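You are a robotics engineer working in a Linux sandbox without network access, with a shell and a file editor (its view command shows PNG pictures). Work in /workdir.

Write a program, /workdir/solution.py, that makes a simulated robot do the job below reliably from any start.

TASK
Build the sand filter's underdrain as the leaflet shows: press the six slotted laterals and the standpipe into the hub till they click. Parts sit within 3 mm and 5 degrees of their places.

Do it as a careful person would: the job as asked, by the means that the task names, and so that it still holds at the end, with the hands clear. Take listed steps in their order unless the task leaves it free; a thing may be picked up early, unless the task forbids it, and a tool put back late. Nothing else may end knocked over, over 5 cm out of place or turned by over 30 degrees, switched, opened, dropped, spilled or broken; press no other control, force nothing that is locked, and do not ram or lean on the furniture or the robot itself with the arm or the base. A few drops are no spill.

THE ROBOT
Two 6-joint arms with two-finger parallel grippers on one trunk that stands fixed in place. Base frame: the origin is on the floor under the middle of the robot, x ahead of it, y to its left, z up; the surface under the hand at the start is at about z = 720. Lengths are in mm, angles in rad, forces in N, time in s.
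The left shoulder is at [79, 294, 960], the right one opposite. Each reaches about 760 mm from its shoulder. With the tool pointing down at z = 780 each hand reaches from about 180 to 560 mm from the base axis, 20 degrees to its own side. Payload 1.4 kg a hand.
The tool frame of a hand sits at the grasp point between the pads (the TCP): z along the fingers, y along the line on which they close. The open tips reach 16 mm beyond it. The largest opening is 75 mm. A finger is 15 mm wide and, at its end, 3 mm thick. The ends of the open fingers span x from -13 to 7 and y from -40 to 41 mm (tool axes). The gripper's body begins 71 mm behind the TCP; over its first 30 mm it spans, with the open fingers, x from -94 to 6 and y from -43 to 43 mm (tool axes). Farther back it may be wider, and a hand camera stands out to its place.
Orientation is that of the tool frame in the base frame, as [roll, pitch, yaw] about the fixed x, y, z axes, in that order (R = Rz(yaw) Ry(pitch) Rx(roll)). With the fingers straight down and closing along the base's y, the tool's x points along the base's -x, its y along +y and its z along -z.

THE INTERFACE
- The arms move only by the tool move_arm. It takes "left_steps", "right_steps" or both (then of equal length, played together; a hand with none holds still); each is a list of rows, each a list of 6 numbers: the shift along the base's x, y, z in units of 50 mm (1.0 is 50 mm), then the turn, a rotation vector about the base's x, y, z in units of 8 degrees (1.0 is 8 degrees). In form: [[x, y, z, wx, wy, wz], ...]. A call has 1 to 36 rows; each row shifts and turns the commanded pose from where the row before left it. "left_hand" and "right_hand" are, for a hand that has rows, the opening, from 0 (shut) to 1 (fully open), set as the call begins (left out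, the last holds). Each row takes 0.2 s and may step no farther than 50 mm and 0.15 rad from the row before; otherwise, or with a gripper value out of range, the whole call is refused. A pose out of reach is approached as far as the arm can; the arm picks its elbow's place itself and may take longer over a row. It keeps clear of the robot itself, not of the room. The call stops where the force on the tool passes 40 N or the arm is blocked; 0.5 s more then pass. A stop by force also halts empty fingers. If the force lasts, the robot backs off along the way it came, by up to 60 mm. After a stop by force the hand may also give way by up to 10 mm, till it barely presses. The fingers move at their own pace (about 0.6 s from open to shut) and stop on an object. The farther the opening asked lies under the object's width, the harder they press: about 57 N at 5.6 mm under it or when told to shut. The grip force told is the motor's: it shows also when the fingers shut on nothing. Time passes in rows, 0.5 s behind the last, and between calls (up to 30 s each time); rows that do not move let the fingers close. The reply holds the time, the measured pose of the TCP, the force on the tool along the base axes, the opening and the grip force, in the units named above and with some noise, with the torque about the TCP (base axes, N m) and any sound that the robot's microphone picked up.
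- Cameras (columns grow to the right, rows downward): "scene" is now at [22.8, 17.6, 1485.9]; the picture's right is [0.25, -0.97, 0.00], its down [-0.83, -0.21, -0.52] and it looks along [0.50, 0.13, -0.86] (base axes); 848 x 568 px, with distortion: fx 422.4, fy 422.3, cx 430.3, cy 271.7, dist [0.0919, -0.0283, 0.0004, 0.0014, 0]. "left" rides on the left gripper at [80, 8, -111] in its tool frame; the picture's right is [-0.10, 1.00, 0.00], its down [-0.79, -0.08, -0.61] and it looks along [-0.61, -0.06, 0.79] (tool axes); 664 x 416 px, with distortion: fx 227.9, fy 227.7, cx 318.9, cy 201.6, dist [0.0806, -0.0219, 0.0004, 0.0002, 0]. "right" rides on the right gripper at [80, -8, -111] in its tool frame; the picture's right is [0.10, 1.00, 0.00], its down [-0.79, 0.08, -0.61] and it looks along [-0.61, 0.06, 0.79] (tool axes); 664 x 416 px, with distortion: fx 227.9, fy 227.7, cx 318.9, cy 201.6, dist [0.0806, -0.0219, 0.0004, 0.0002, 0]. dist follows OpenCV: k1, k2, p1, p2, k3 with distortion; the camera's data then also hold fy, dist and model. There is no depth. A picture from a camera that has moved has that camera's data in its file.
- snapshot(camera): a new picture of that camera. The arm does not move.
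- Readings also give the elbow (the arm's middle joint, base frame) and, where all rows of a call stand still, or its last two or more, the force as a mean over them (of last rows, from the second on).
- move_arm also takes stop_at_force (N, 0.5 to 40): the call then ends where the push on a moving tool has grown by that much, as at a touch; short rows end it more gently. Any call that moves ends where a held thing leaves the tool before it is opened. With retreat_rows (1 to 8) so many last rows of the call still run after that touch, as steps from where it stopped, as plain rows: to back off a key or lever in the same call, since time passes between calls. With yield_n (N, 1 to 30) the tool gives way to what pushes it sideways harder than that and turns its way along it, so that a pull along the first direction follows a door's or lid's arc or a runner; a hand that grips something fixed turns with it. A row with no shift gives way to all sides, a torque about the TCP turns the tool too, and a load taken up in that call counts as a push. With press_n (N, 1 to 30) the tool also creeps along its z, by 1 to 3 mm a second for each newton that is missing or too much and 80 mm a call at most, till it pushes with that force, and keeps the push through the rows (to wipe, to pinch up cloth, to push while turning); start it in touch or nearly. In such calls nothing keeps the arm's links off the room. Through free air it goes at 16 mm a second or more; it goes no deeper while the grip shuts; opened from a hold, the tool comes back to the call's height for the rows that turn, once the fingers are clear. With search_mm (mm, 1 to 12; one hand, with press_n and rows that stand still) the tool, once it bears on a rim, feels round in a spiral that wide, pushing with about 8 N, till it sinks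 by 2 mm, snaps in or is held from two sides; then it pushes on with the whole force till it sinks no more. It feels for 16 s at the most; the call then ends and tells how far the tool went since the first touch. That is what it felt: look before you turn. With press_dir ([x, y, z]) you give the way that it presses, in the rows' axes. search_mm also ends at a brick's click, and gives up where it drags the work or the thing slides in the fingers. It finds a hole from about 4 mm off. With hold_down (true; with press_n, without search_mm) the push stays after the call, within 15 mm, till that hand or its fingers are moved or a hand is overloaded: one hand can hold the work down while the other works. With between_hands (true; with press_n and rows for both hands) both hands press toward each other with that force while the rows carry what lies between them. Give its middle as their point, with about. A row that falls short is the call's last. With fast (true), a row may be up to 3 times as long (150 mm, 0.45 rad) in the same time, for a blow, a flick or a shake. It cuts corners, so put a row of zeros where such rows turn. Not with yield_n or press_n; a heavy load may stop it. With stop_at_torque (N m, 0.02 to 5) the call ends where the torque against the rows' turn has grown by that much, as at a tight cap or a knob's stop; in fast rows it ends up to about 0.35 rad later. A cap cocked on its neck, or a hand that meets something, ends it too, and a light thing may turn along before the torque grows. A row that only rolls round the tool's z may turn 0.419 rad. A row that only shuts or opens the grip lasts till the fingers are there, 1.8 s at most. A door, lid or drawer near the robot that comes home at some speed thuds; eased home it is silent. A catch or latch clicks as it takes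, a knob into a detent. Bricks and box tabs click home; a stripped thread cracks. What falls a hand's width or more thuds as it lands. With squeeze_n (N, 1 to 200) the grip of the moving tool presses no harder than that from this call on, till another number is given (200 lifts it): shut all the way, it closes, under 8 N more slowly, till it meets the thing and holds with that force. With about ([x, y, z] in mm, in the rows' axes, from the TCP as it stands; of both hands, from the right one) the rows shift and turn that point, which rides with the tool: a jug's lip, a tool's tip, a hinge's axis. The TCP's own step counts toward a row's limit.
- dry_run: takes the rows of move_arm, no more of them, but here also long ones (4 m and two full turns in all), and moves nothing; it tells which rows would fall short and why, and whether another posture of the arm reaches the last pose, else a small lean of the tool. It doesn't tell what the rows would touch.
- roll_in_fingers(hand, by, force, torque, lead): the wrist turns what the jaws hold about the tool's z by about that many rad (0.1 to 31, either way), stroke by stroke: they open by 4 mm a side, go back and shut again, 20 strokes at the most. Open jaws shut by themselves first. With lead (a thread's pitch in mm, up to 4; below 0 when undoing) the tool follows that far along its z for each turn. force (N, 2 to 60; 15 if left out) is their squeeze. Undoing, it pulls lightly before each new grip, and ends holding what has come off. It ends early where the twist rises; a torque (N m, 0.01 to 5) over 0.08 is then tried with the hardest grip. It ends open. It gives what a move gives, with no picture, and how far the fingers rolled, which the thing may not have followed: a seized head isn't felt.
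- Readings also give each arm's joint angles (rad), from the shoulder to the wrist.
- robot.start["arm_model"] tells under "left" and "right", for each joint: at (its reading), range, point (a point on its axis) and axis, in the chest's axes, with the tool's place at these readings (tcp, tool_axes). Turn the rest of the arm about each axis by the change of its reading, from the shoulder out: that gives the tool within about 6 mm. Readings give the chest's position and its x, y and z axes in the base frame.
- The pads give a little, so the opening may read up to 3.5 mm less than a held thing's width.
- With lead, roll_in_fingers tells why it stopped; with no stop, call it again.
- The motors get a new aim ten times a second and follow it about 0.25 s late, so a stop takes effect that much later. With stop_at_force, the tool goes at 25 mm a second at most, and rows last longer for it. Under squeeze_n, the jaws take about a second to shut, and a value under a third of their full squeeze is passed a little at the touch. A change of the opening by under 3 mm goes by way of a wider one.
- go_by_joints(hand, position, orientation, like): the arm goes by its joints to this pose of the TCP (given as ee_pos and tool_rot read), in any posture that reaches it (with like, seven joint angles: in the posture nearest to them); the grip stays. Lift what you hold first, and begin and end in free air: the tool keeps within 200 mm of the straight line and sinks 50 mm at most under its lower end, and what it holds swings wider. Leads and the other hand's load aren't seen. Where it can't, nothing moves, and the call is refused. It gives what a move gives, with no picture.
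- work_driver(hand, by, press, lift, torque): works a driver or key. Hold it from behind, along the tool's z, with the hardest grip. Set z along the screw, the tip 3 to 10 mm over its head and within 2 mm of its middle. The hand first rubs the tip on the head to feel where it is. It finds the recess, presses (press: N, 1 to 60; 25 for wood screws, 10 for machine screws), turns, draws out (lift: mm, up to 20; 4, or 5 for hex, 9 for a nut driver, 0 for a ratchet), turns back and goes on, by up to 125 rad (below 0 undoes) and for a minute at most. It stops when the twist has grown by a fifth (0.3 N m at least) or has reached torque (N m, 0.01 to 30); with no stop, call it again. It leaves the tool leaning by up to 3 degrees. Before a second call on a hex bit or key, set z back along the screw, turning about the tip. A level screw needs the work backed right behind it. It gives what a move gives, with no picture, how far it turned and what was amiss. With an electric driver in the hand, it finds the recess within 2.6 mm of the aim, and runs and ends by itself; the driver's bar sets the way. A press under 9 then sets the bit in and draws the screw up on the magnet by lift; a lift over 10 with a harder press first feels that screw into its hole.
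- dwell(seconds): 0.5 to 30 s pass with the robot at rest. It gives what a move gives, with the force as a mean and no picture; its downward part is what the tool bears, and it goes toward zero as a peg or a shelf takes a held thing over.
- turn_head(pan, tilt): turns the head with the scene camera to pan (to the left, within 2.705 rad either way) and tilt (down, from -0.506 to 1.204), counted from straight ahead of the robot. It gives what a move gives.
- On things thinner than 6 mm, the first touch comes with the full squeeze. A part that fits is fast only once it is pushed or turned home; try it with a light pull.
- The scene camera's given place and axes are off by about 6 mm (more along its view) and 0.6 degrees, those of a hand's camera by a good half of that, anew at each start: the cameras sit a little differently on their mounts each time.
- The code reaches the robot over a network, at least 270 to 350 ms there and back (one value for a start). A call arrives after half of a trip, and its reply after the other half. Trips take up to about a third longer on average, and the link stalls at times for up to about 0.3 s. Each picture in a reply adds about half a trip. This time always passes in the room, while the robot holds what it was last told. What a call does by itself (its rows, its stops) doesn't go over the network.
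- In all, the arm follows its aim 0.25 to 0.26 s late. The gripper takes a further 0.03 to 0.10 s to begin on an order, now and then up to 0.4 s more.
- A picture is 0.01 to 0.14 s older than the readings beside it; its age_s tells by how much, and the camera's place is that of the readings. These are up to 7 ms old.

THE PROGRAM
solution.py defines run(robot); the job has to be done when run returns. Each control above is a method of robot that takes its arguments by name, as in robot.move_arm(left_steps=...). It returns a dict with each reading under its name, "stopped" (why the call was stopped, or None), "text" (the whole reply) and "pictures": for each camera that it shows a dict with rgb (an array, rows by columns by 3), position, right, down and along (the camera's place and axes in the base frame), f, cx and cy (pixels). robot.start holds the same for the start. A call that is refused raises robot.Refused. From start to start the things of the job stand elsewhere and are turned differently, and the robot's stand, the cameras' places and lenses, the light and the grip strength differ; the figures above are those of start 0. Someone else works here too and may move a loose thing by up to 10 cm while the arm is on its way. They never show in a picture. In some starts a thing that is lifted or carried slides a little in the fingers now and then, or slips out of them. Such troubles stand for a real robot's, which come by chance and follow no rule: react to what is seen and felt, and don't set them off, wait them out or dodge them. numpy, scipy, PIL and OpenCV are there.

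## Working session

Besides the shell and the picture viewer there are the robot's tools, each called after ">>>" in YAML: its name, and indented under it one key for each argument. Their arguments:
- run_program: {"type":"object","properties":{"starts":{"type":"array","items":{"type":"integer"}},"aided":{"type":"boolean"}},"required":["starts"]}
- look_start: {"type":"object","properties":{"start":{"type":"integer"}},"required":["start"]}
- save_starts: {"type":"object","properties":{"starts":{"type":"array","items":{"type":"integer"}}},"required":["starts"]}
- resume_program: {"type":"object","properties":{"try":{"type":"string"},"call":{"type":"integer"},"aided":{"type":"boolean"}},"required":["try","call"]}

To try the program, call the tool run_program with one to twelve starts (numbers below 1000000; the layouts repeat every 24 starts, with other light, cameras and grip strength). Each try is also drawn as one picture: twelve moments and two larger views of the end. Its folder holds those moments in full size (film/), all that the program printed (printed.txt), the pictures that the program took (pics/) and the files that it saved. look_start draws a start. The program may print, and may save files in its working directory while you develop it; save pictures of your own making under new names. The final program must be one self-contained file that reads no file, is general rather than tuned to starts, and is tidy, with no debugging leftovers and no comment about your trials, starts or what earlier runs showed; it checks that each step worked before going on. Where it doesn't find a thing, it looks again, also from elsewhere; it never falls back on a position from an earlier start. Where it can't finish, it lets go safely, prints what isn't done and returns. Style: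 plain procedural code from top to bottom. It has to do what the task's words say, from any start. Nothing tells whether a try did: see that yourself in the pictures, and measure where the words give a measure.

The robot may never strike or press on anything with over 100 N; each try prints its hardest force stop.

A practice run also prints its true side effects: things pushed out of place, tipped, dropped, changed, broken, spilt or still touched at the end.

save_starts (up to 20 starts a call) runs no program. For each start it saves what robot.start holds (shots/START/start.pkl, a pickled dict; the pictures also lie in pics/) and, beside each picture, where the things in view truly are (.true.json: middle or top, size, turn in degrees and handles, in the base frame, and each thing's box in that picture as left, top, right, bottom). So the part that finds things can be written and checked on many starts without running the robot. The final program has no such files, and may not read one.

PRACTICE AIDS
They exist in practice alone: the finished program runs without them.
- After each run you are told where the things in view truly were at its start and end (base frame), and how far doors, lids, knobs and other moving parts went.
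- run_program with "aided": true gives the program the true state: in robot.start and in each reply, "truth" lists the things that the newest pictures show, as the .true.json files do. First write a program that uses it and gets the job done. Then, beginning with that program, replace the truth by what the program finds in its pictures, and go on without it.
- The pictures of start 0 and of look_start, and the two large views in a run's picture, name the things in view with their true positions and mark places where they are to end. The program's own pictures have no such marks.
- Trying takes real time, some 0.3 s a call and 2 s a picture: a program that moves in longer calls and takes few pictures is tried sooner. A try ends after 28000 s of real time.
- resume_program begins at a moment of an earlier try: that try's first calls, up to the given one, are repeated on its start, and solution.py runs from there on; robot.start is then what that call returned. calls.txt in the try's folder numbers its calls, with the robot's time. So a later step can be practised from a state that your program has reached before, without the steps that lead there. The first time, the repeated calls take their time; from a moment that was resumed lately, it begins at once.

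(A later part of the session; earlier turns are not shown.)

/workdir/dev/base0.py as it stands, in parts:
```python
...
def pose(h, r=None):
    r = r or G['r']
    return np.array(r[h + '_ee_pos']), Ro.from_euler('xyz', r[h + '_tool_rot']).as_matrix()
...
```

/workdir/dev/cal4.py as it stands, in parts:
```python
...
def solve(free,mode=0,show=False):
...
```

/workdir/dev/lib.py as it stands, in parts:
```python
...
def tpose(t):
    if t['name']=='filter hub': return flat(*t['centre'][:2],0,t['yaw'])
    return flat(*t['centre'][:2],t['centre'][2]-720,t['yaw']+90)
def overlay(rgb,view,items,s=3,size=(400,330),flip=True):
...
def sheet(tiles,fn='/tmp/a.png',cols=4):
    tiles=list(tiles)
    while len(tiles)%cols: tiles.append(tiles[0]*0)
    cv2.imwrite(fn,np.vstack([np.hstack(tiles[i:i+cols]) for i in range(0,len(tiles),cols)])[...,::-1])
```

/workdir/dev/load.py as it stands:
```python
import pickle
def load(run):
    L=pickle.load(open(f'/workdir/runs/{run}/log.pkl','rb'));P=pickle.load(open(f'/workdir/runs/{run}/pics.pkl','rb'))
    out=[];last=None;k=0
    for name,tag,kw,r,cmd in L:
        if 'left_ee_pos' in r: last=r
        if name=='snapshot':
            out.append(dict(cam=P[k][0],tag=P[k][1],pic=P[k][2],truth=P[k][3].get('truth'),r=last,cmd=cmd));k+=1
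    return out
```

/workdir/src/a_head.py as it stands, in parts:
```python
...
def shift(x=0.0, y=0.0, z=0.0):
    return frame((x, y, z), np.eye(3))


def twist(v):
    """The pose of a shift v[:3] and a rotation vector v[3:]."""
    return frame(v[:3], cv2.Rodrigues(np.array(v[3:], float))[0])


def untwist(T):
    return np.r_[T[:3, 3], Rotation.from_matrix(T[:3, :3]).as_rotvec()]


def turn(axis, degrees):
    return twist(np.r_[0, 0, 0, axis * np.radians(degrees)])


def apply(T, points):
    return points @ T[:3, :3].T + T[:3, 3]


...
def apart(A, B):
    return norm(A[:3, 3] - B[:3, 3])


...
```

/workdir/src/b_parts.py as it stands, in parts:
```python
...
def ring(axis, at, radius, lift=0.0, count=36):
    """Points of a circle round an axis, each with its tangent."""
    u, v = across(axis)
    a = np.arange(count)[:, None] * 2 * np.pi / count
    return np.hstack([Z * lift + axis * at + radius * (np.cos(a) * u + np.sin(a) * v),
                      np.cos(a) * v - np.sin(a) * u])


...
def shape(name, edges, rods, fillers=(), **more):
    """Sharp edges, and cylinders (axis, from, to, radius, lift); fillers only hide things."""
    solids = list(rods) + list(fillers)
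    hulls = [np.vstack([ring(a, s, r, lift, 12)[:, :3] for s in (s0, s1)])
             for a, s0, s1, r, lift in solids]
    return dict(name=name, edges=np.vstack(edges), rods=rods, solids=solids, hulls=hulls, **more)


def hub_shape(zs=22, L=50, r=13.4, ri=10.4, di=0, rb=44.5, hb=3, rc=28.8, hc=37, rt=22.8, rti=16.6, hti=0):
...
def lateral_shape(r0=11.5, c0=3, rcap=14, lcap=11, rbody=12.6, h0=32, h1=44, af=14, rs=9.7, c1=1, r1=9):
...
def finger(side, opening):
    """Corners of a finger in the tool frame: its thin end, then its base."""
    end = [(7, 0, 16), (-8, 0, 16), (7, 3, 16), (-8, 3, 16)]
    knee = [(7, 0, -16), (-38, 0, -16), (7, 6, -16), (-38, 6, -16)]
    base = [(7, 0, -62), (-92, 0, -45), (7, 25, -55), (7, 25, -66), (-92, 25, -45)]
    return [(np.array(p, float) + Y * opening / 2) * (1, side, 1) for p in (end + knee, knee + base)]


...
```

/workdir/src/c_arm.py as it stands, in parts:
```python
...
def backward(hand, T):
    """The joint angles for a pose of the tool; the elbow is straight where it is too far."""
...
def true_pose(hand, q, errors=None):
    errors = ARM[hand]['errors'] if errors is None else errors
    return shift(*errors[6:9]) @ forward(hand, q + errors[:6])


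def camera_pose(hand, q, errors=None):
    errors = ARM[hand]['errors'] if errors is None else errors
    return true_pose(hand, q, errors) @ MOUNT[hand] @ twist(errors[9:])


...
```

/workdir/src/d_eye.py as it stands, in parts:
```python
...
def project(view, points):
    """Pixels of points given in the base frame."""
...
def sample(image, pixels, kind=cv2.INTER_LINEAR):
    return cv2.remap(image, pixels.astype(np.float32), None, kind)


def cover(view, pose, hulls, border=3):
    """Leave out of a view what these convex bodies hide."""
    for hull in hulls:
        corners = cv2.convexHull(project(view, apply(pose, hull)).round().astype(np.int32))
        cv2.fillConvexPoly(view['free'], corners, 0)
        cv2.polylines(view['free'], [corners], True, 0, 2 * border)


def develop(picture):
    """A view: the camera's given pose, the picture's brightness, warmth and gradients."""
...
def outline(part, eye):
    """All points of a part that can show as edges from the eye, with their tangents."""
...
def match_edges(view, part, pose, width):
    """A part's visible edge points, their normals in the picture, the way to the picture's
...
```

View /workdir/start0/pics/000_scene.png

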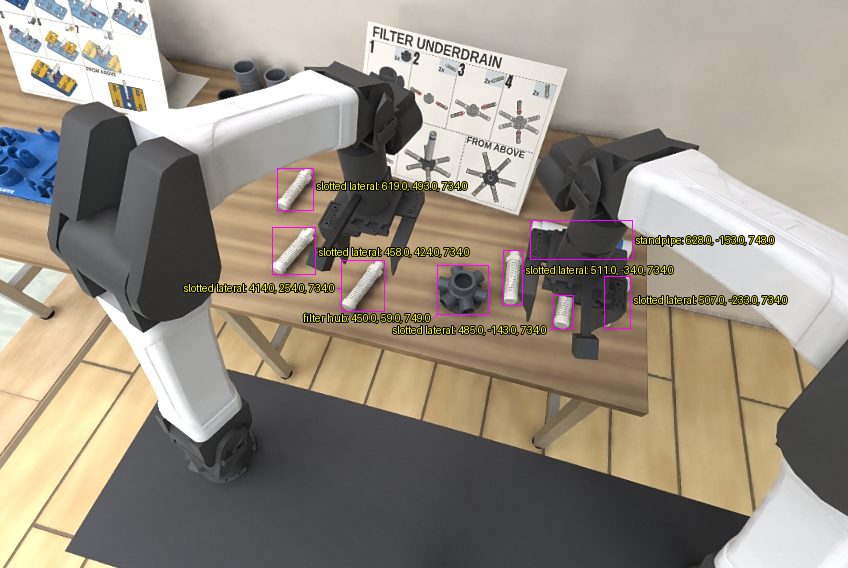

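```bash
cd /workdir; ls runs/010_start3/pics runs/008_start22/pics runs/008_start22/film; cd dev; cat > v.py <<'E'
from lib import *
from load import load
for run in ('006_start22','008_start22','004_start22'):
    try:
        A=load(run);print(run,[(i,a['cam'],a['tag']) for i,a in enumerate(A)])
    except Exception as e: print(run,e)
E
python v.py; cat e6.py; cat ../runs/008_start22/printed.txt | tail -60 | cut -c1-250
```

```text
runs/008_start22/film:
00_0s.png
01_10s.png
02_16s.png
03_28s.png
04_34s.png
05_40s.png
06_46s.png
07_53s.png
08_54s.png
09_62s.png
10_68s.png
11_70s.png

runs/008_start22/pics:
000_left.json
000_left.png
000_right.json
000_right.png
000_scene.json
000_scene.png
003_scene.json
003_scene.png
026_left.json
026_left.png
027_right.json
027_right.png
030_left.json
030_left.png
032_right.json
032_right.png
033_scene.json
033_scene.png
037_scene.json
037_scene.png
044_left.json
044_left.png
045_right.json
045_right.png
046_scene.json
046_scene.png
053_left.json
053_left.png
054_right.json
054_right.png
055_scene.json
055_scene.png
062_left.json
062_left.png
063_right.json
063_right.png
064_scene.json
064_scene.png

runs/010_start3/pics:
000_left.json
000_left.png
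000_right.json
000_right.png
000_scene.json
000_scene.png
004_scene.json
004_scene.png
006_start22 [(0, 'scene', ''), (1, 'left', 'hub'), (2, 'left', 'hub'), (3, 'left', 'hub'), (4, 'left', 'hub'), (5, 'left', 'hub'), (6, 'left', 'hub'), (7, 'left', 'hub'), (8, 'left', 'hub'), (9, 'left', 'hub'), (10, 'left', 'hub'), (11, 'left', 'hub'), (12, 'left', 'hub'), (13, 'left', 'hub'), (14, 'left', 'hub'), (15, 'left', 'lat'), (16, 'left', 'lat'), (17, 'left', 'lat'), (18, 'left', 'fingers'), (19, 'left', 'fingers'), (20, 'left', 'fingers'), (21, 'left', 'fingers'), (22, 'right', 'hub'), (23, 'right', 'hub'), (24, 'right', 'hub'), (25, 'right', 'hub'), (26, 'right', 'hub'), (27, 'right', 'hub'), (28, 'right', 'hub'), (29, 'right', 'hub'), (30, 'right', 'hub'), (31, 'right', 'hub'), (32, 'right', 'hub'), (33, 'right', 'hub'), (34, 'right', 'hub'), (35, 'right', 'hub'), (36, 'right', 'lat'), (37, 'right', 'lat'), (38, 'right', 'lat'), (39, 'right', 'fingers'), (40, 'right', 'fingers'), (41, 'right', 'fingers'), (42, 'right', 'fingers')]
008_start22 [(0, 'scene', ''), (1, 'left', 'pre'), (2, 'right', 'pre'), (3, 'left', 'held'), (4, 'right', 'held'), (5, 'scene', ''), (6, 'scene', ''), (7, 'left', 'gap'), (8, 'right', 'gap'), (9, 'scene', ''), (10, 'left', 'gap'), (11, 'right', 'gap'), (12, 'scene', ''), (13, 'left', 'gap'), (14, 'right', 'gap'), (15, 'scene', '')]
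004_start22 [(0, 'scene', ''), (1, 'right', ''), (2, 'right', ''), (3, 'right', ''), (4, 'right', ''), (5, 'right', ''), (6, 'right', ''), (7, 'right', ''), (8, 'right', ''), (9, 'right', ''), (10, 'right', ''), (11, 'right', ''), (12, 'right', ''), (13, 'right', ''), (14, 'right', ''), (15, 'right', ''), (16, 'right', ''), (17, 'right', ''), (18, 'right', ''), (19, 'right', '')]
def near(name, p):
    T = [t for t in G['r']['truth'] if t['name'] == name]
    return min(T, key=lambda t: np.linalg.norm(np.array(t['centre']) - p))
def show(h):
    r = G['r']; q = qnow(h); J = jac(h, q); tau = -(J[:3].T @ r[h + '_wrist_force'] / 1000 + J[3:].T @ r[h + '_wrist_torque'])
    t = near('slotted lateral', where(h)[0])
    print('  ', h[0], 'p', where(h)[0].round(1), 'lead', ((qcmd(h) - qnow(h)) * 1000).round(0), 'tau', tau.round(1), 'F', r[h + '_wrist_force'], t['centre'], t['yaw'], t['tilt'])
def run(robot):
    begin(robot)
    G['cmd'] = {h: (np.array(CMD[h][0]), np.array(CMD[h][1])) for h in CMD}
    OFF['left'][:] = np.array([11, -14, 18, -9, 8, -67]) * 1e-3; OFF['right'][:] = np.array([6, -10, 17, 30, 73, -31]) * 1e-3
    U = {'left': Rz(-82)[:, 0], 'right': Rz(98)[:, 0]}
    P = {h: where(h) for h in SIDE}; P['right'][0][1] -= 4; P['right'][0][2] -= 1; P['left'][0][2] += 1
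    snap('scene')
    for d in (8, 14, 19):
        g = {h: (P[h][0] + U[h] * d, P[h][1]) for h in SIDE}
        move(g, step=3); print(d, near('filter hub', 0))
        for h in SIDE: show(h)
    K = np.array([80, 80, 80, 25, 25, 25.])
    base = {h: qcmd(h) for h in SIDE}
    for F in (4, 8, 12, 16, 20, 24, 28, 32):
        play({h: [base[h] + jac(h, qnow(h))[:3].T @ U[h] * F / 1000 / K] * 2 for h in SIDE}); print('F', F, near('filter hub', 0))
        for h in SIDE: show(h)
    for h in SIDE: snap(h)
    snap('scene')
    play({h: [base[h]] * 3 for h in SIDE})
    for h in SIDE: show(h)
    finish()
745
   right p [ 433.5 -128.8  755.5] lead [ -0.  25.   3. -11.  -3.  -3.] F [-0.8, -0.3, 2.8] T [-0.01, 0.07, -0.05] open 0.0 t 11.2
738
   right p [ 434.6 -128.4  749. ] lead [ -0.  25.   6. -11.  -3.  -3.] F [-1.1, -0.1, 2.4] T [-0.05, 0.07, -0.02] open 0.0 t 12.7
734
   right p [ 435.1 -128.2  745.1] lead [ -0.  24.   7. -11.  -3.  -3.] F [0.2, -0.5, 2.1] T [-0.03, 0.1, 0.0] open 0.0 t 14.1
730
   right p [ 434.6 -128.4  740.9] lead [ -0.  24.   6. -11.  -3.  -3.] F [0.1, 0.6, 1.9] T [-0.03, 0.06, -0.02] open 0.0 t 15.5
726
   right p [ 434.7 -128.3  738.7] lead [ -0.  29.   6. -16.  -3.  -3.] F [-0.8, 0.4, 5.2] T [-0.11, 0.1, -0.01] open 0.0 t 17.0
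720
   right p [ 434.7 -128.3  737.9] lead [ -0.  40.   6. -28.  -3.  -3.] F [-2.4, -0.8, 6.3] T [-0.08, 0.06, 0.01] open 0.0 t 18.4
710
   right p [ 434.8 -128.3  737. ] lead [ -0.  62.   6. -49.  -3.  -3.] F [-4.2, -1.4, 10.7] T [-0.11, 0.0, 0.04] open 0.0 t 19.8
700
   right p [ 434.5 -128.   736.7] lead [ -0.  84.   7. -75.  -1.  -3.] F [-5.9, -2.1, 14.6] T [-0.15, 0.06, -0.02] open 0.0 t 21.2
690
   right p [ 434.8 -127.9  735.6] lead [  -0.  100.   15. -106.   -1.   -3.] F [-6.3, -3.1, 19.3] T [-0.16, -0.07, -0.05] open 0.0 t 22.7
   settle {'left': [1.0, -1.0, 1.0, 4.0, -6.0, -2.0], 'right': [-0.0, -11.0, 2.0, 14.0, 0.0, -2.0]} {'left': [-0.8, 1.4, 0.0], 'right': [-2.0, -0.6, 2.1]}
   settle {'left': [3.0, -1.0, -1.0, -5.0, 3.0, -1.0], 'right': [-2.0, -11.0, 2.0, 11.0, -3.0, -11.0]} {'left': [2.1, 0.4, 1.0], 'right': [-1.4, -0.9, 2.2]}
   settle {'left': [-4.0, -1.0, -1.0, -3.0, -4.0, -1.0], 'right': [3.0, -9.0, 2.0, 11.0, 0.0, -9.0]} {'left': [1.4, -1.3, 0.9], 'right': [-2.0, 0.1, 1.7]}
   left p [469.8 238.  737.8] lead [ -2.  21. -15.  13. -10.  12.] F [-3.3, 0.8, 1.8] T [-0.08, -0.02, 0.04] open 23.9 t 36.7
   right p [ 374.3 -247.   740. ] lead [  2.  42. -16. -43.   8.  17.] F [-7.6, -2.4, 12.8] T [0.04, 0.07, 0.09] open 23.9 t 36.7
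   left p [470.7 239.7 778.4] lead [  4. -28. -19.  18.  12.  10.] F [-1.3, 0.0, -3.1] T [-0.02, -0.08, 0.05] open 23.9 t 38.3
   right p [ 374.8 -247.6  780. ] lead [ -4. -24. -17.  22. -12.  11.] F [0.5, -0.1, -2.9] T [-0.03, -0.1, 0.03] open 23.9 t 38.3
    [373.0, 153.0, 759.0] -172.0 89 [744.0, 774.0] want [375.6 137.8 744. ] -172.0
    [421.0, -119.0, 759.0] 8.0 91 [742.0, 776.0] want [ 410.4 -109.8  744. ] 8.0
   settle {'left': [-1.0, 0.0, -4.0, 1.0, -3.0, -6.0], 'right': [-0.0, 1.0, 0.0, -8.0, 3.0, 1.0]} {'left': [1.2, -0.5, 0.6], 'right': [1.6, 0.1, -0.5]}
   settle {'left': [-3.0, 0.0, 1.0, 3.0, -1.0, -5.0], 'right': [-0.0, 1.0, -4.0, -3.0, -2.0, -3.0]} {'left': [-1.6, -0.4, -0.4], 'right': [1.8, 1.1, 0.4]}
   settle {'left': [3.0, 2.0, 3.0, 1.0, 1.0, 2.0], 'right': [-0.0, 1.0, -2.0, 2.0, -2.0, 4.0]} {'left': [-1.2, 1.6, -1.3], 'right': [-0.4, 0.2, -0.1]}
    [373.0, 138.0, 742.0] -172.0 89 [727.0, 758.0] want [376.3 132.8 744. ] -172.0
    [408.0, -109.0, 742.0] 8.0 91 [725.0, 759.0] want [ 409.7 -104.8  744. ] 8.0
   settle {'left': [-1.0, 0.0, -1.0, 2.0, 0.0, -2.0], 'right': [2.0, 4.0, -8.0, 9.0, -0.0, 0.0]} {'left': [-0.5, -0.3, -0.0], 'right': [-0.1, 0.8, 0.1]}
   settle {'left': [-1.0, 0.0, -3.0, 0.0, -7.0, -2.0], 'right': [2.0, 1.0, -2.0, 4.0, 2.0, -4.0]} {'left': [1.3, 0.2, 0.2], 'right': [-0.3, 0.3, 0.0]}
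   settle {'left': [-4.0, 0.0, 8.0, -3.0, -3.0, -4.0], 'right': [2.0, 1.0, -2.0, -5.0, 6.0, 3.0]} {'left': [-3.3, 0.3, -1.7], 'right': [1.6, 0.6, 0.1]}
    [374.0, 135.0, 742.0] -172.0 88 [726.0, 758.0] want [377.1 126.9 744. ] -172.0
    [411.0, -106.0, 744.0] 8.0 90 [727.0, 761.0] want [408.9 -98.9 744. ] 8.0
   settle {'left': [-0.0, 1.0, -3.0, 6.0, 2.0, 1.0], 'right': [-0.0, -1.0, -5.0, 6.0, 4.0, 0.0]} {'left': [-0.4, -0.4, 0.2], 'right': [1.0, -0.3, 1.1]}
   settle {'left': [-0.0, -1.0, 6.0, -1.0, 2.0, 1.0], 'right': [-0.0, -1.0, 2.0, 4.0, -2.0, 0.0]} {'left': [-2.0, 0.4, -0.6], 'right': [-1.6, -0.5, -0.1]}
   settle {'left': [-0.0, 1.0, 2.0, -1.0, -2.0, 1.0], 'right': [-0.0, -1.0, -2.0, -1.0, -3.0, 0.0]} {'left': [-0.5, 0.4, -0.6], 'right': [0.8, 0.9, 0.8]}
    [376.0, 127.0, 743.0] -172.0 88 [727.0, 759.0] want [377.1 126.9 744. ] -172.0
    [409.0, -95.0, 745.0] 8.0 91 [728.0, 762.0] want [408.9 -98.9 744. ] 8.0
```

View /workdir/runs/008_start22/film.png

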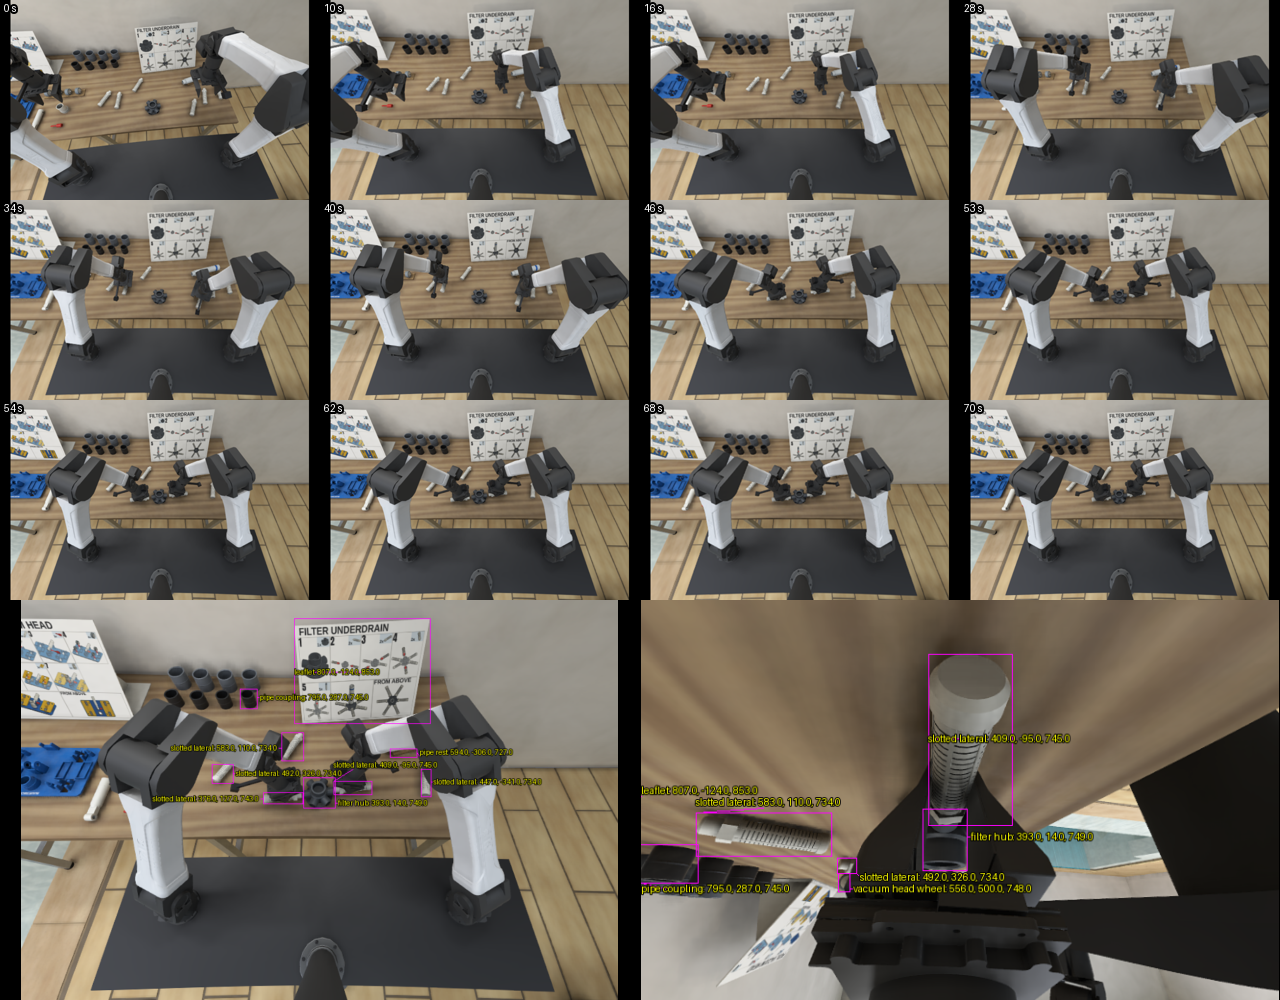

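```bash
cd /workdir/dev; cat >> lib.py <<'E'
# arm errors known from earlier bundle fits (dev only)
KNOWN={(22,'left'):([16,4,-3,-14,4,-55],[-7,2,-2]),(22,'right'):([9,18,-9,43,69,-21],[8,5,-1]),(7,'left'):([3,0,2,22,4,95],[6,-1,-2]),(7,'right'):([-8,6,3,-8,18,36],[-2,-1,-3]),(8,'left'):([14,7,-3,-38,24,25],[-9,-2,1]),(8,'right'):([-7,3,-5,-15,-7,13],[-5,-4,-7])}
def handview(a,errors=None):
    h=a['cam'];v=develop(a['pic']);e=np.zeros(15) if errors is None else errors
    v['angles']=backward(h,v['pose']@inv(MOUNT[h]));v['pose']=camera_pose(h,v['angles'],e);v['tool']=true_pose(h,v['angles'],e)
    o=a['r'][h+'_opening'];cover(v,v['tool'],finger(1,o)+finger(-1,o)+[PALM],4);v['rgb']=a['pic']['rgb'];return v
def known(s,h): o,b=KNOWN[s,h];return np.r_[np.array(o)*1e-3,b,np.zeros(6)]
E
cat > t2.py <<'E'
from lib import *
from load import load
tiles=[];out=[]
for s in (22,7,8):
    A=load(f'006_start{s}');hub=[tpose(t) for t in A[0]['truth'] if t['name']=='filter hub'][0]
    for i,a in enumerate(A):
        if a['tag']!='hub':continue
        v=handview(a,known(s,a['cam']))
        t0=time.time();p,q=fit([v],HUB,hub,(10,10,10,3,3,5),(9,7,5,4,3,2,1.5,1.5))
        print(s,i,round(apart(v['pose'],p)),untwist(inv(hub)@p)*[1,1,1,57,57,57],round(q,2),round(time.time()-t0,2))
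        out.append((s,i,p,q))
        if i%7==1: tiles.append(overlay(v['rgb'],v,[(HUB,p)],s=2.5))
pickle.dump(out,open('/tmp/hubposes.pkl','wb'))
sheet(tiles[:12])
E
python t2.py | awk 'NR%3==1'
```

```text
22 1 247 [ 0.13 -1.72 -4.26 -0.8  -0.25 -0.02] 0.47 0.03
22 4 256 [-2.26  0.81 -3.66 -0.88  0.04 -0.56] 0.58 0.03
22 7 191 [ 1.66  0.96 -4.05 -0.38 -0.29  0.56] 0.42 0.03
22 10 205 [-3.55  0.95 -4.06 -0.21  0.74 -0.36] 0.39 0.03
22 13 208 [-1.98 -0.88 -4.07 -0.02  0.09  0.53] 0.5 0.03
22 23 225 [-2.65 -3.27 -2.32 -1.2   0.42 -0.04] 0.47 0.03
22 26 221 [-2.83  3.66 -4.23  0.2   0.2   0.19] 0.5 0.03
22 29 230 [-2.1   1.07 -3.79  0.15 -0.36 -0.02] 0.54 0.03
22 32 217 [-0.69  0.37 -2.42  0.21  0.13 -0.27] 0.48 0.03
22 35 220 [-2.65  1.09 -3.63  0.6  -0.34  0.29] 0.61 0.03
7 3 230 [ 3.06  2.54 -6.06 -0.18  0.19  0.23] 0.57 0.03
7 6 196 [-1.59  1.57 -6.7   3.5   2.74  1.57] 0.35 0.03
7 9 241 [ 1.71 -0.58 -7.7  -0.8   0.1   0.13] 0.54 0.03
7 12 245 [ 3.94  0.11 -6.35 -0.18  0.56  0.06] 0.6 0.03
7 22 240 [ 3.71 -1.83  2.38 -0.6  -1.51  0.66] 0.55 0.03
7 25 195 [ 2.48 -4.21  3.91 -0.51 -1.49  0.2 ] 0.46 0.03
7 28 222 [ 4.37  2.95  1.81  0.37 -0.51  0.84] 0.48 0.03
7 31 218 [ 6.05  2.19  0.27  0.17 -1.69  0.98] 0.55 0.03
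7 34 197 [ 3.49 -1.5   1.06 -0.15 -1.54  0.66] 0.47 0.03
8 2 215 [ 6.63  9.75 -3.76  5.16 -3.54 -0.37] 0.34 0.03
8 5 200 [-5.81  3.34 -2.16  0.43  0.34  0.2 ] 0.46 0.03
8 8 243 [-6.48  7.53 -3.66  0.74  0.1   0.06] 0.54 0.03
8 11 228 [-8.65  8.03 -0.9   4.76  7.43  3.13] 0.28 0.03
8 14 236 [ 6.57  6.81 -2.49  0.16 -1.36  0.36] 0.55 0.03
8 24 225 [ 4.48 -1.89 -4.18 -3.09 -1.03  1.3 ] 0.37 0.03
8 27 247 [-10.62   5.9   -5.1    3.16   3.89  -1.82] 0.22 0.03
8 30 250 [-5.47 10.27 -9.96  0.33 -1.44 -1.84] 0.25 0.03
8 33 221 [-2.13  5.07 -8.83 -3.26 -1.7  -1.25] 0.31 0.03
```

View /tmp/a.png

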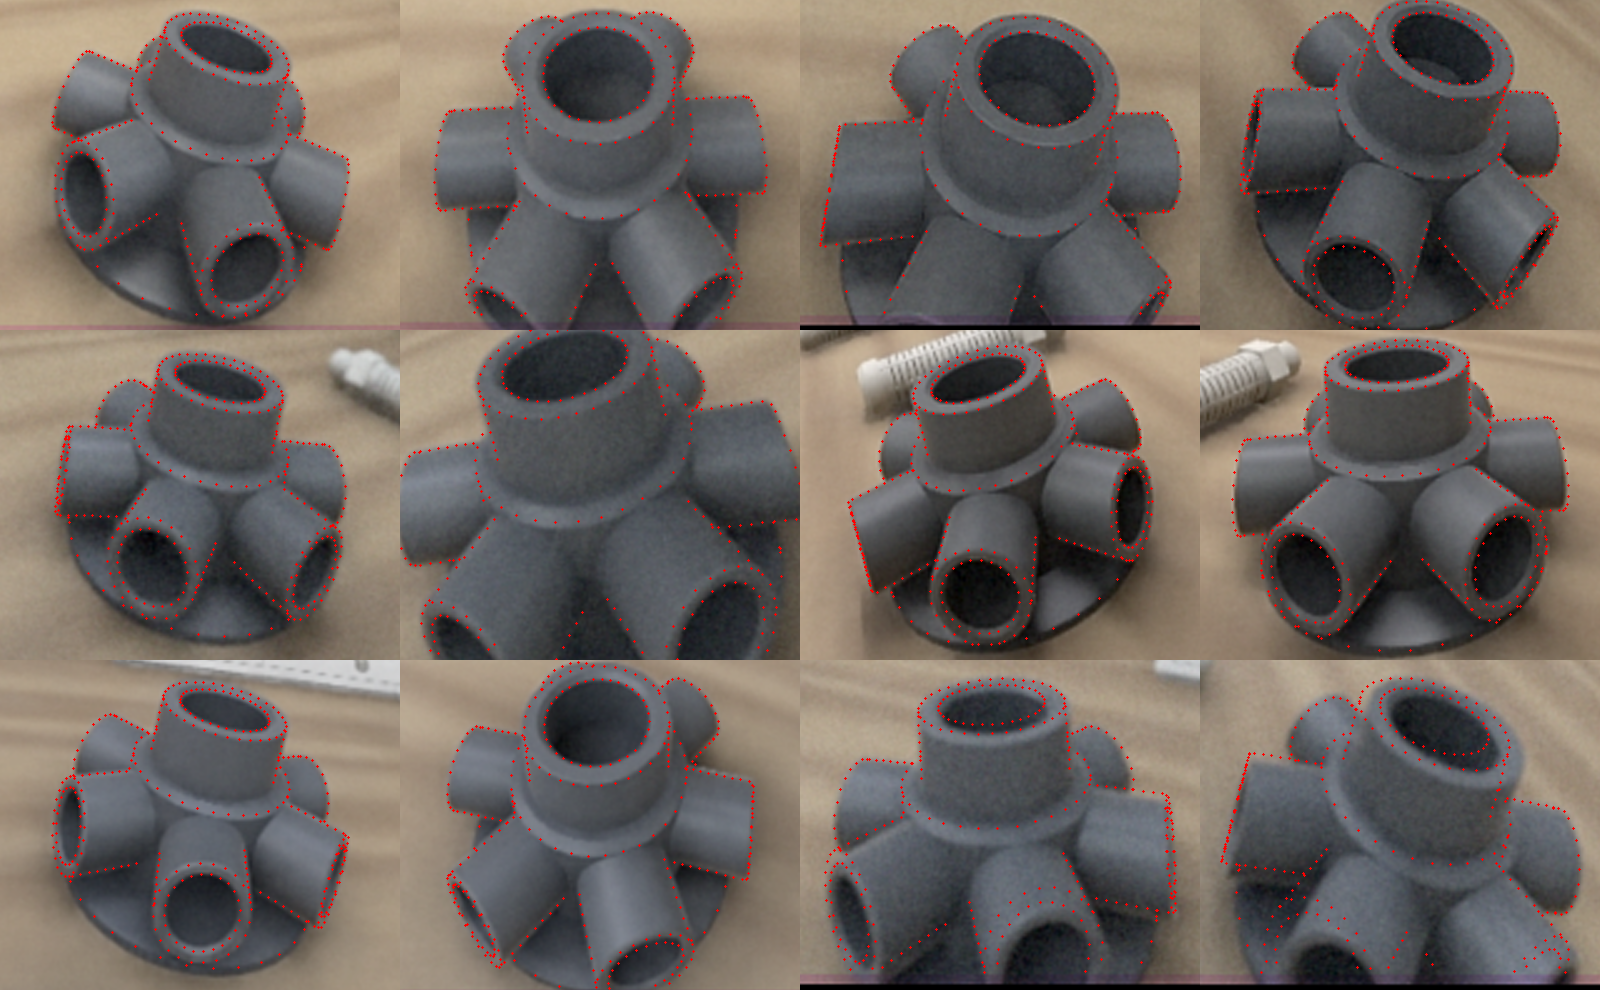

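```bash
cd /workdir/dev; cat >> lib.py <<'E'
def multi(views,part,guess,doubt,r=6):
    best=None
    for d in itertools.product((0,-r,r),(0,-r,r),(0,-r,r)):
        if np.count_nonzero(d)>2: continue
        p,q=fit(views,part,shift(*d)@guess,doubt,(6,4,3,2,1.5,1.5))
        if best is None or q>best[1]:best=p,q
    return best
def refit(make,vals,free,data,rounds=5,width=1.5):
    """data: list of [view,pose]"""
    for it in range(rounds):
        part=make(**vals);n=len(free);A=np.eye(n)*1.;b=np.zeros(n);Q=[]
        parts=[make(**{**vals,k:vals[k]+.02}) for k in free]
        for d in data:
            v=d[0];d[1],q=fit([v],part,d[1],(10,10,10,5 if part is not None and make is hub_shape else 10,5,5),(width,width));pose=d[1];Q.append(q)
            shows,P,nn,way,st=match_edges(v,part,pose,width);eye=apply(inv(pose),v['pose'][:3,3])
            u0=project(v,apply(pose,P))
            try: Jd=np.array([((project(v,apply(pose,outline(p,eye)[:,:3]))-u0)*nn).sum(1)/.02 for p in parts]).T
            except ValueError: continue
            pr=np.diag([.1]*3+[.001]*3);Jp=np.array([((project(v,apply(pose@twist(x),P))-u0)*nn).sum(1) for x in pr]).T/pr.diagonal()
            w=shows*np.clip((st-1.5)/6,0,1)/(1+(way/(.4*width))**2)
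            H=Jp.T@(Jp*w[:,None])+np.diag([.01]*3+[100]*3);C=Jd.T@(Jp*w[:,None])
            A+=Jd.T@(Jd*w[:,None])-C@np.linalg.solve(H,C.T);b+=Jd.T@(w*way)-C@np.linalg.solve(H,Jp.T@(w*way))
        s=np.linalg.solve(A,b)
        for k,x in zip(free,s): vals[k]=round(vals[k]+x,3)
        print(round(np.mean(Q),3),{k:round(vals[k],2) for k in free})
    return vals
E
cat > t3.py <<'E'
from lib import *
from load import load
import inspect
data=[];meta=[]
for s in (22,7,8):
    A=load(f'006_start{s}');hub=[tpose(t) for t in A[0]['truth'] if t['name']=='filter hub'][0]
    for i,a in enumerate(A):
        if a['tag']!='hub':continue
        v=handview(a,known(s,a['cam']))
        p,q=multi([v],HUB,hub,(10,10,10,3,3,5));data.append([v,p]);meta.append((s,i,hub))
vals={k:p.default+.011 for k,p in inspect.signature(hub_shape).parameters.items()}
vals['L']=50.01
free=[k for k in vals if k not in('L',)]
vals=refit(hub_shape,vals,free,data,4,2.5);vals=refit(hub_shape,vals,free,data,6,1.5)
P=hub_shape(**vals)
print(np.array([fit([v],P,p,(10,10,10,3,3,5),(1.5,1.5))[1] for v,p in data]))
pickle.dump([(m,d[1]) for m,d in zip(meta,data)],open('/tmp/hubposes.pkl','wb'))
sheet([overlay(v['rgb'],v,[(P,p)],s=3.5,size=(520,480)) for v,p in data[1::14]],cols=3)
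E
python t3.py
```

```text
0.494 {'zs': np.float64(21.43), 'r': np.float64(13.54), 'ri': np.float64(10.51), 'di': np.float64(0.0), 'rb': np.float64(44.93), 'hb': np.float64(2.9), 'rc': np.float64(29.01), 'hc': np.float64(35.85), 'rt': np.float64(23.14), 'rti': np.float64(16.53), 'hti': np.float64(0.97)}
0.555 {'zs': np.float64(21.43), 'r': np.float64(13.54), 'ri': np.float64(10.51), 'di': np.float64(0.0), 'rb': np.float64(44.93), 'hb': np.float64(2.9), 'rc': np.float64(29.01), 'hc': np.float64(35.85), 'rt': np.float64(23.14), 'rti': np.float64(16.53), 'hti': np.float64(0.97)}
0.559 {'zs': np.float64(21.43), 'r': np.float64(13.54), 'ri': np.float64(10.51), 'di': np.float64(0.0), 'rb': np.float64(44.93), 'hb': np.float64(2.9), 'rc': np.float64(29.01), 'hc': np.float64(35.85), 'rt': np.float64(23.14), 'rti': np.float64(16.53), 'hti': np.float64(0.97)}
0.56 {'zs': np.float64(21.43), 'r': np.float64(13.54), 'ri': np.float64(10.51), 'di': np.float64(0.0), 'rb': np.float64(44.93), 'hb': np.float64(2.9), 'rc': np.float64(29.01), 'hc': np.float64(35.85), 'rt': np.float64(23.14), 'rti': np.float64(16.53), 'hti': np.float64(0.97)}
0.566 {'zs': np.float64(21.43), 'r': np.float64(13.54), 'ri': np.float64(10.51), 'di': np.float64(0.0), 'rb': np.float64(44.93), 'hb': np.float64(2.9), 'rc': np.float64(29.01), 'hc': np.float64(35.85), 'rt': np.float64(23.14), 'rti': np.float64(16.53), 'hti': np.float64(0.97)}
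0.567 {'zs': np.float64(21.43), 'r': np.float64(13.54), 'ri': np.float64(10.51), 'di': np.float64(0.0), 'rb': np.float64(44.93), 'hb': np.float64(2.9), 'rc': np.float64(29.01), 'hc': np.float64(35.85), 'rt': np.float64(23.14), 'rti': np.float64(16.53), 'hti': np.float64(0.97)}
0.567 {'zs': np.float64(21.43), 'r': np.float64(13.54), 'ri': np.float64(10.51), 'di': np.float64(0.0), 'rb': np.float64(44.93), 'hb': np.float64(2.9), 'rc': np.float64(29.01), 'hc': np.float64(35.85), 'rt': np.float64(23.14), 'rti': np.float64(16.53), 'hti': np.float64(0.97)}
0.567 {'zs': np.float64(21.43), 'r': np.float64(13.54), 'ri': np.float64(10.51), 'di': np.float64(0.0), 'rb': np.float64(44.93), 'hb': np.float64(2.9), 'rc': np.float64(29.01), 'hc': np.float64(35.85), 'rt': np.float64(23.14), 'rti': np.float64(16.53), 'hti': np.float64(0.97)}
0.567 {'zs': np.float64(21.43), 'r': np.float64(13.54), 'ri': np.float64(10.51), 'di': np.float64(0.0), 'rb': np.float64(44.93), 'hb': np.float64(2.9), 'rc': np.float64(29.01), 'hc': np.float64(35.85), 'rt': np.float64(23.14), 'rti': np.float64(16.53), 'hti': np.float64(0.97)}
0.567 {'zs': np.float64(21.43), 'r': np.float64(13.54), 'ri': np.float64(10.51), 'di': np.float64(0.0), 'rb': np.float64(44.93), 'hb': np.float64(2.9), 'rc': np.float64(29.01), 'hc': np.float64(35.85), 'rt': np.float64(23.14), 'rti': np.float64(16.53), 'hti': np.float64(0.97)}
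[0.57 0.55 0.57 0.61 0.6  0.58 0.51 0.6  0.57 0.53 0.68 0.62 0.57 0.59 0.67 0.6  0.62 0.58 0.63 0.66 0.6  0.62 0.62 0.66 0.58 0.66 0.58 0.63 0.54 0.59 0.61 0.54 0.54 0.54 0.53 0.51 0.59 0.54 0.51
 0.66 0.56 0.48 0.62 0.59 0.55 0.55 0.55 0.6  0.58 0.57 0.57 0.61 0.61 0.57 0.58 0.63 0.62 0.56 0.53 0.61 0.54 0.54 0.53 0.57 0.56 0.56 0.58 0.54 0.57 0.62 0.5  0.5  0.48 0.5  0.51 0.47 0.49 0.52
 0.5  0.53 0.53 0.56 0.47 0.39]
```

View /tmp/a.png

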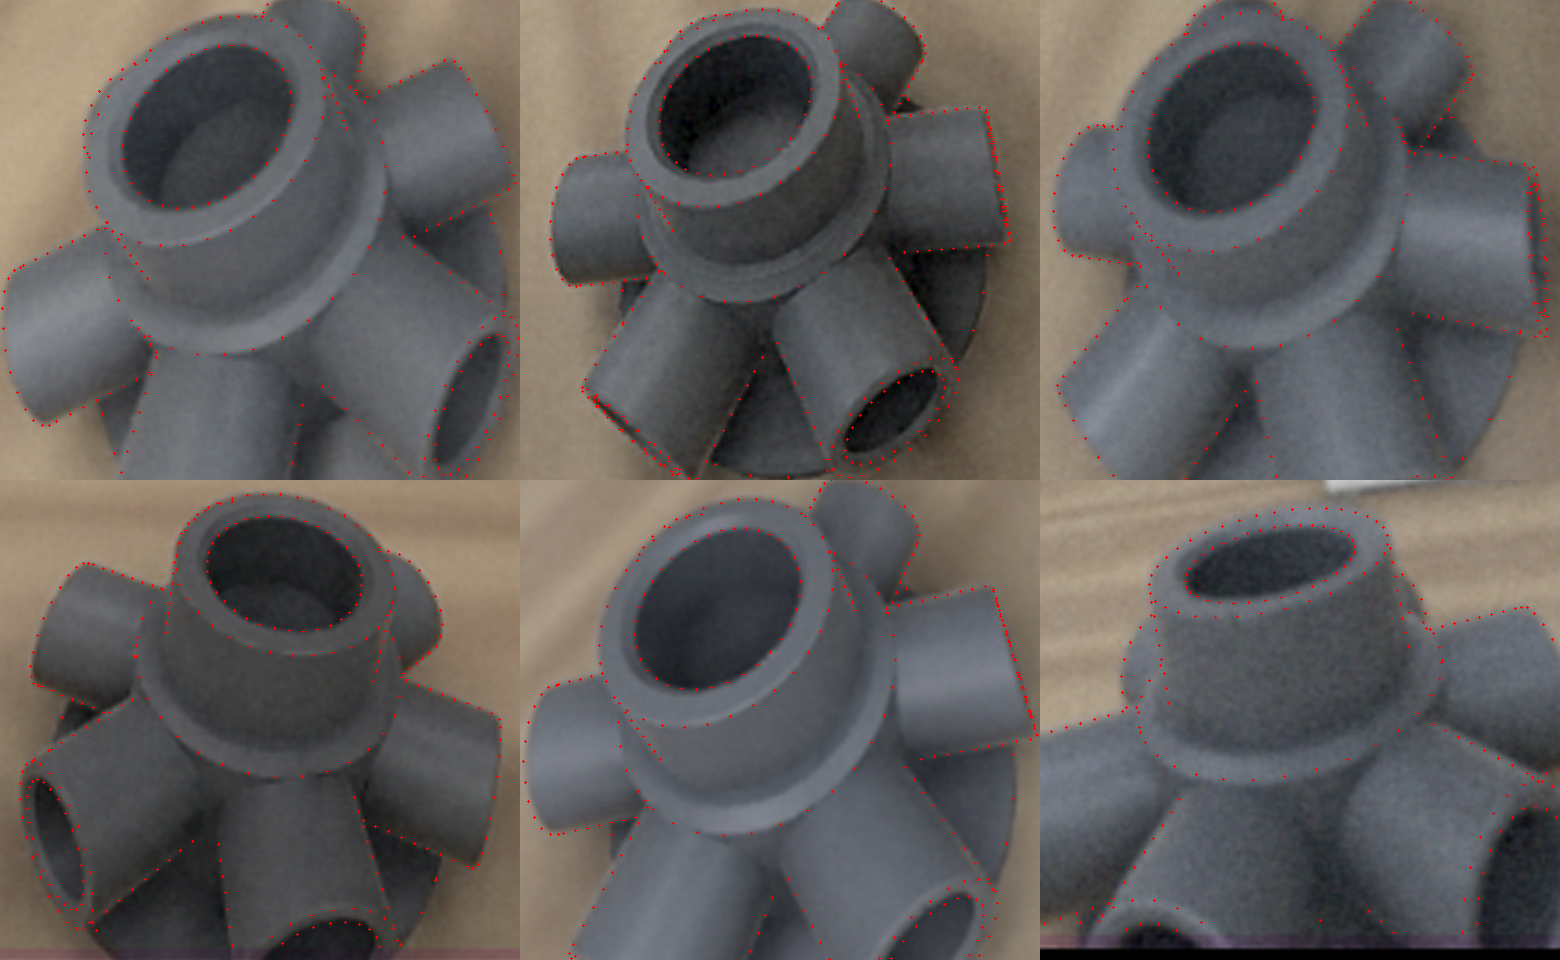

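```bash
cd /workdir/dev; cat > t3.py <<'E'
from lib import *
from load import load
import inspect
data=[];meta=[];old=pickle.load(open('/tmp/hubposes.pkl','rb'));AA={s:load(f'006_start{s}') for s in (22,7,8)}
for (s,i,hub),p in old:
    a=AA[s][i];data.append([handview(a,known(s,a['cam'])),p])
def hub_shape(zs, L, r, ri, di, rb, hb, rc, hc, rt, rti, hti):
    edges = [ring(Z, hb, rb), ring(Z, hc, rc), ring(Z, 58, rt), ring(Z, 58 - hti, rti)]
    rods = [(Z, 0.5, hb, rb, 0), (Z, 4.5, hc, rc, 0), (Z, hc, 57, rt, 0)]
    for k in range(6):
        axis = turn(Z, 60 * k)[:3, 0]
        edges += [ring(axis, L, r, zs, 24), ring(axis, L - di, ri, zs, 24)]
        rods.append((axis, 26.5, L-.3, r, zs))
    return shape('hub', edges, rods, height=0, period=60, dark=True)
vals={'zs':21.43,'L':50,'r':13.54,'ri':10.51,'di':0,'rb':44.93,'hb':2.9,'rc':29.01,'hc':35.85,'rt':23.14,'rti':16.53,'hti':.97}
free=[k for k in vals if k not in('L',)]
vals=refit(hub_shape,vals,free,data,5,1.5)
P=hub_shape(**vals)
print(np.array([fit([v],P,p,(10,10,10,3,3,5),(1.5,1.5))[1] for v,p in data]))
pickle.dump([(m[0],d[1]) for m,d in zip(old,data)],open('/tmp/hubposes.pkl','wb'))
E
sed -i 's/vals\[k\]=round(vals\[k\]+x,3)/vals[k]=float(round(vals[k]+x,3))/' lib.py
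python t3.py
cat > t4.py <<'E'
from lib import *
from load import load
import inspect
data=[]
for run,s in (('006_start22',22),('006_start7',7),('006_start8',8),('004_start22',22)):
    A=load(run);T=[tpose(t) for t in load(f'006_start{s}')[0]['truth'] if t['name']=='slotted lateral']
    for i,a in enumerate(A):
        if a['cam']=='scene' or a['tag']=='fingers':continue
        v=handview(a,known(s,a['cam']))
        for t in T:
            u=project(v,apply(t,np.array([[-65.,0,0],[65,0,0],[0,0,0]])))
            if apart(t,v['pose'])>260 or (sample(v['free'],u[None])<.9).any():continue
            p,q=multi([v],LATERAL,t,(10,10,10,1,3,5));
            tries=[fit([v],LATERAL,p@turn(X,r),(10,10,10,8,3,5),(2,1.5,1.5)) for r in range(0,60,10)]
            print(run,i,round(apart(t,v['pose'])),untwist(inv(t)@p)*[1,1,1,57,57,57],round(q,2),np.array([x[1] for x in tries]))
            if q>.4:data.append([v,p])
vals={k:p.default for k,p in inspect.signature(lateral_shape).parameters.items()};vals['c0']=3.2;vals['h0']=32.3;vals['lcap']=11.6;vals['c1']=1.3
vals=refit(lateral_shape,vals,list(vals),data,6,1.5)
P=lateral_shape(**vals)
sheet([overlay(v['rgb'],v,[(P,p)],s=3,size=(400,400)) for v,p in data[:12]],cols=4)
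E
python t4.py
```

```text
0.566 {'zs': 21.2, 'r': 13.61, 'ri': 10.69, 'di': -0.14, 'rb': 45.09, 'hb': 2.92, 'rc': 29.09, 'hc': 35.5, 'rt': 23.32, 'rti': 16.54, 'hti': 1.28}
0.596 {'zs': 21.09, 'r': 13.67, 'ri': 10.9, 'di': -0.28, 'rb': 45.17, 'hb': 2.94, 'rc': 29.15, 'hc': 35.35, 'rt': 23.42, 'rti': 16.56, 'hti': 1.43}
0.6 {'zs': 21.05, 'r': 13.71, 'ri': 11.07, 'di': -0.39, 'rb': 45.23, 'hb': 2.98, 'rc': 29.19, 'hc': 35.33, 'rt': 23.47, 'rti': 16.56, 'hti': 1.43}
0.61 {'zs': 21.04, 'r': 13.74, 'ri': 11.17, 'di': -0.46, 'rb': 45.26, 'hb': 2.97, 'rc': 29.22, 'hc': 35.32, 'rt': 23.5, 'rti': 16.56, 'hti': 1.43}
0.614 {'zs': 21.04, 'r': 13.77, 'ri': 11.22, 'di': -0.52, 'rb': 45.28, 'hb': 2.96, 'rc': 29.25, 'hc': 35.31, 'rt': 23.52, 'rti': 16.56, 'hti': 1.43}
[0.64 0.62 0.61 0.63 0.69 0.62 0.6  0.61 0.64 0.6  0.64 0.64 0.65 0.61 0.72 0.64 0.63 0.66 0.65 0.71 0.68 0.68 0.7  0.66 0.7  0.66 0.65 0.67 0.58 0.59 0.57 0.57 0.55 0.57 0.55 0.57 0.55 0.57 0.55
 0.64 0.53 0.55 0.66 0.64 0.64 0.71 0.68 0.65 0.66 0.65 0.67 0.65 0.65 0.67 0.67 0.69 0.67 0.63 0.61 0.66 0.61 0.59 0.61 0.6  0.64 0.64 0.66 0.63 0.61 0.65 0.56 0.52 0.55 0.55 0.51 0.53 0.52 0.55
 0.54 0.54 0.51 0.57 0.53 0.52]
006_start22 15 194 [-7.31  5.2  -3.57  0.17  3.56 -0.22] 0.51 [0.51 0.51 0.43 0.44 0.41 0.5 ]
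006_start22 16 188 [ -2.46 -10.64  -2.67   0.25  -0.92   0.21] 0.13 [0.16 0.15 0.18 0.16 0.13 0.14]
006_start22 37 189 [-5.92 -3.37 -2.27 -0.03  1.14 -0.56] 0.73 [0.73 0.73 0.64 0.61 0.63 0.71]
006_start22 38 191 [-8.19 -4.11 -3.51  0.03  0.59  0.15] 0.72 [0.72 0.72 0.62 0.61 0.63 0.7 ]
006_start7 13 236 [ 0.38  0.04 -5.22  0.19 -0.17  0.12] 0.68 [0.68 0.68 0.63 0.61 0.63 0.68]
006_start7 14 240 [ 0.85 -2.48 -3.76  0.06 -0.36  0.18] 0.66 [0.66 0.67 0.58 0.58 0.58 0.65]
006_start7 15 191 [ 0.02  8.43 -3.91  0.43  0.   -0.48] 0.62 [0.63 0.63 0.54 0.54 0.55 0.59]
006_start7 17 191 [-0.04  2.72 -5.61  0.14  0.01 -0.41] 0.68 [0.68 0.68 0.6  0.6  0.64 0.66]
006_start7 36 184 [ 3.44 -2.2   1.54  0.15 -0.26  0.67] 0.69 [0.69 0.69 0.61 0.61 0.61 0.68]
006_start7 37 185 [ 2.85 -2.12  0.92  0.22 -0.17  0.04] 0.72 [0.72 0.72 0.62 0.62 0.63 0.69]
006_start8 15 252 [ 5.06  9.56 -1.35 -0.5   0.23 -0.16] 0.71 [0.71 0.68 0.65 0.63 0.63 0.69]
006_start8 36 183 [-5.56 -2.64 -1.12  0.34  2.24  0.8 ] 0.67 [0.68 0.68 0.6  0.59 0.57 0.65]
006_start8 38 184 [-5.94 -6.11 -3.66  0.36  2.24  0.37] 0.71 [0.71 0.71 0.61 0.58 0.63 0.68]
004_start22 12 256 [-6.03 -0.84 -1.19  0.05  1.09 -0.83] 0.76 [0.76 0.75 0.71 0.67 0.72 0.76]
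004_start22 14 219 [-3.78 -5.56 -1.46  0.09  2.62  1.67] 0.74 [0.74 0.74 0.7  0.7  0.71 0.72]
004_start22 14 237 [-5.15 -3.93 -1.15 -0.09  1.46 -0.16] 0.71 [0.71 0.68 0.58 0.58 0.59 0.68]
004_start22 15 198 [-0.55 -6.22 -1.78  0.43  2.11  2.04] 0.66 [0.65 0.64 0.57 0.58 0.57 0.61]
004_start22 16 195 [-3.38 -3.89 -1.6   0.41  0.25  0.67] 0.71 [0.71 0.71 0.66 0.64 0.65 0.71]
004_start22 16 236 [-5.42 -2.87 -0.61  0.08  0.48 -0.46] 0.77 [0.77 0.75 0.66 0.65 0.66 0.74]
0.668 {'r0': 11.59, 'c0': 3.12, 'rcap': 14.31, 'lcap': 11.35, 'rbody': 12.85, 'h0': 32.83, 'h1': 44.85, 'af': 14.26, 'rs': 9.96, 'c1': 1.3, 'r1': 9.26}
0.738 {'r0': 11.61, 'c0': 3.11, 'rcap': 14.41, 'lcap': 11.23, 'rbody': 12.93, 'h0': 33.11, 'h1': 45.21, 'af': 14.34, 'rs': 10.0, 'c1': 1.3, 'r1': 9.47}
0.749 {'r0': 11.61, 'c0': 3.11, 'rcap': 14.45, 'lcap': 11.2, 'rbody': 12.95, 'h0': 33.25, 'h1': 45.37, 'af': 14.36, 'rs': 10.02, 'c1': 1.3, 'r1': 9.61}
0.75 {'r0': 11.61, 'c0': 3.11, 'rcap': 14.46, 'lcap': 11.2, 'rbody': 12.96, 'h0': 33.33, 'h1': 45.45, 'af': 14.37, 'rs': 10.02, 'c1': 1.3, 'r1': 9.69}
0.748 {'r0': 11.61, 'c0': 3.11, 'rcap': 14.47, 'lcap': 11.2, 'rbody': 12.97, 'h0': 33.38, 'h1': 45.5, 'af': 14.38, 'rs': 10.02, 'c1': 1.3, 'r1': 9.75}
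0.749 {'r0': 11.61, 'c0': 3.11, 'rcap': 14.47, 'lcap': 11.2, 'rbody': 12.97, 'h0': 33.4, 'h1': 45.52, 'af': 14.38, 'rs': 10.01, 'c1': 1.3, 'r1': 9.77}
```

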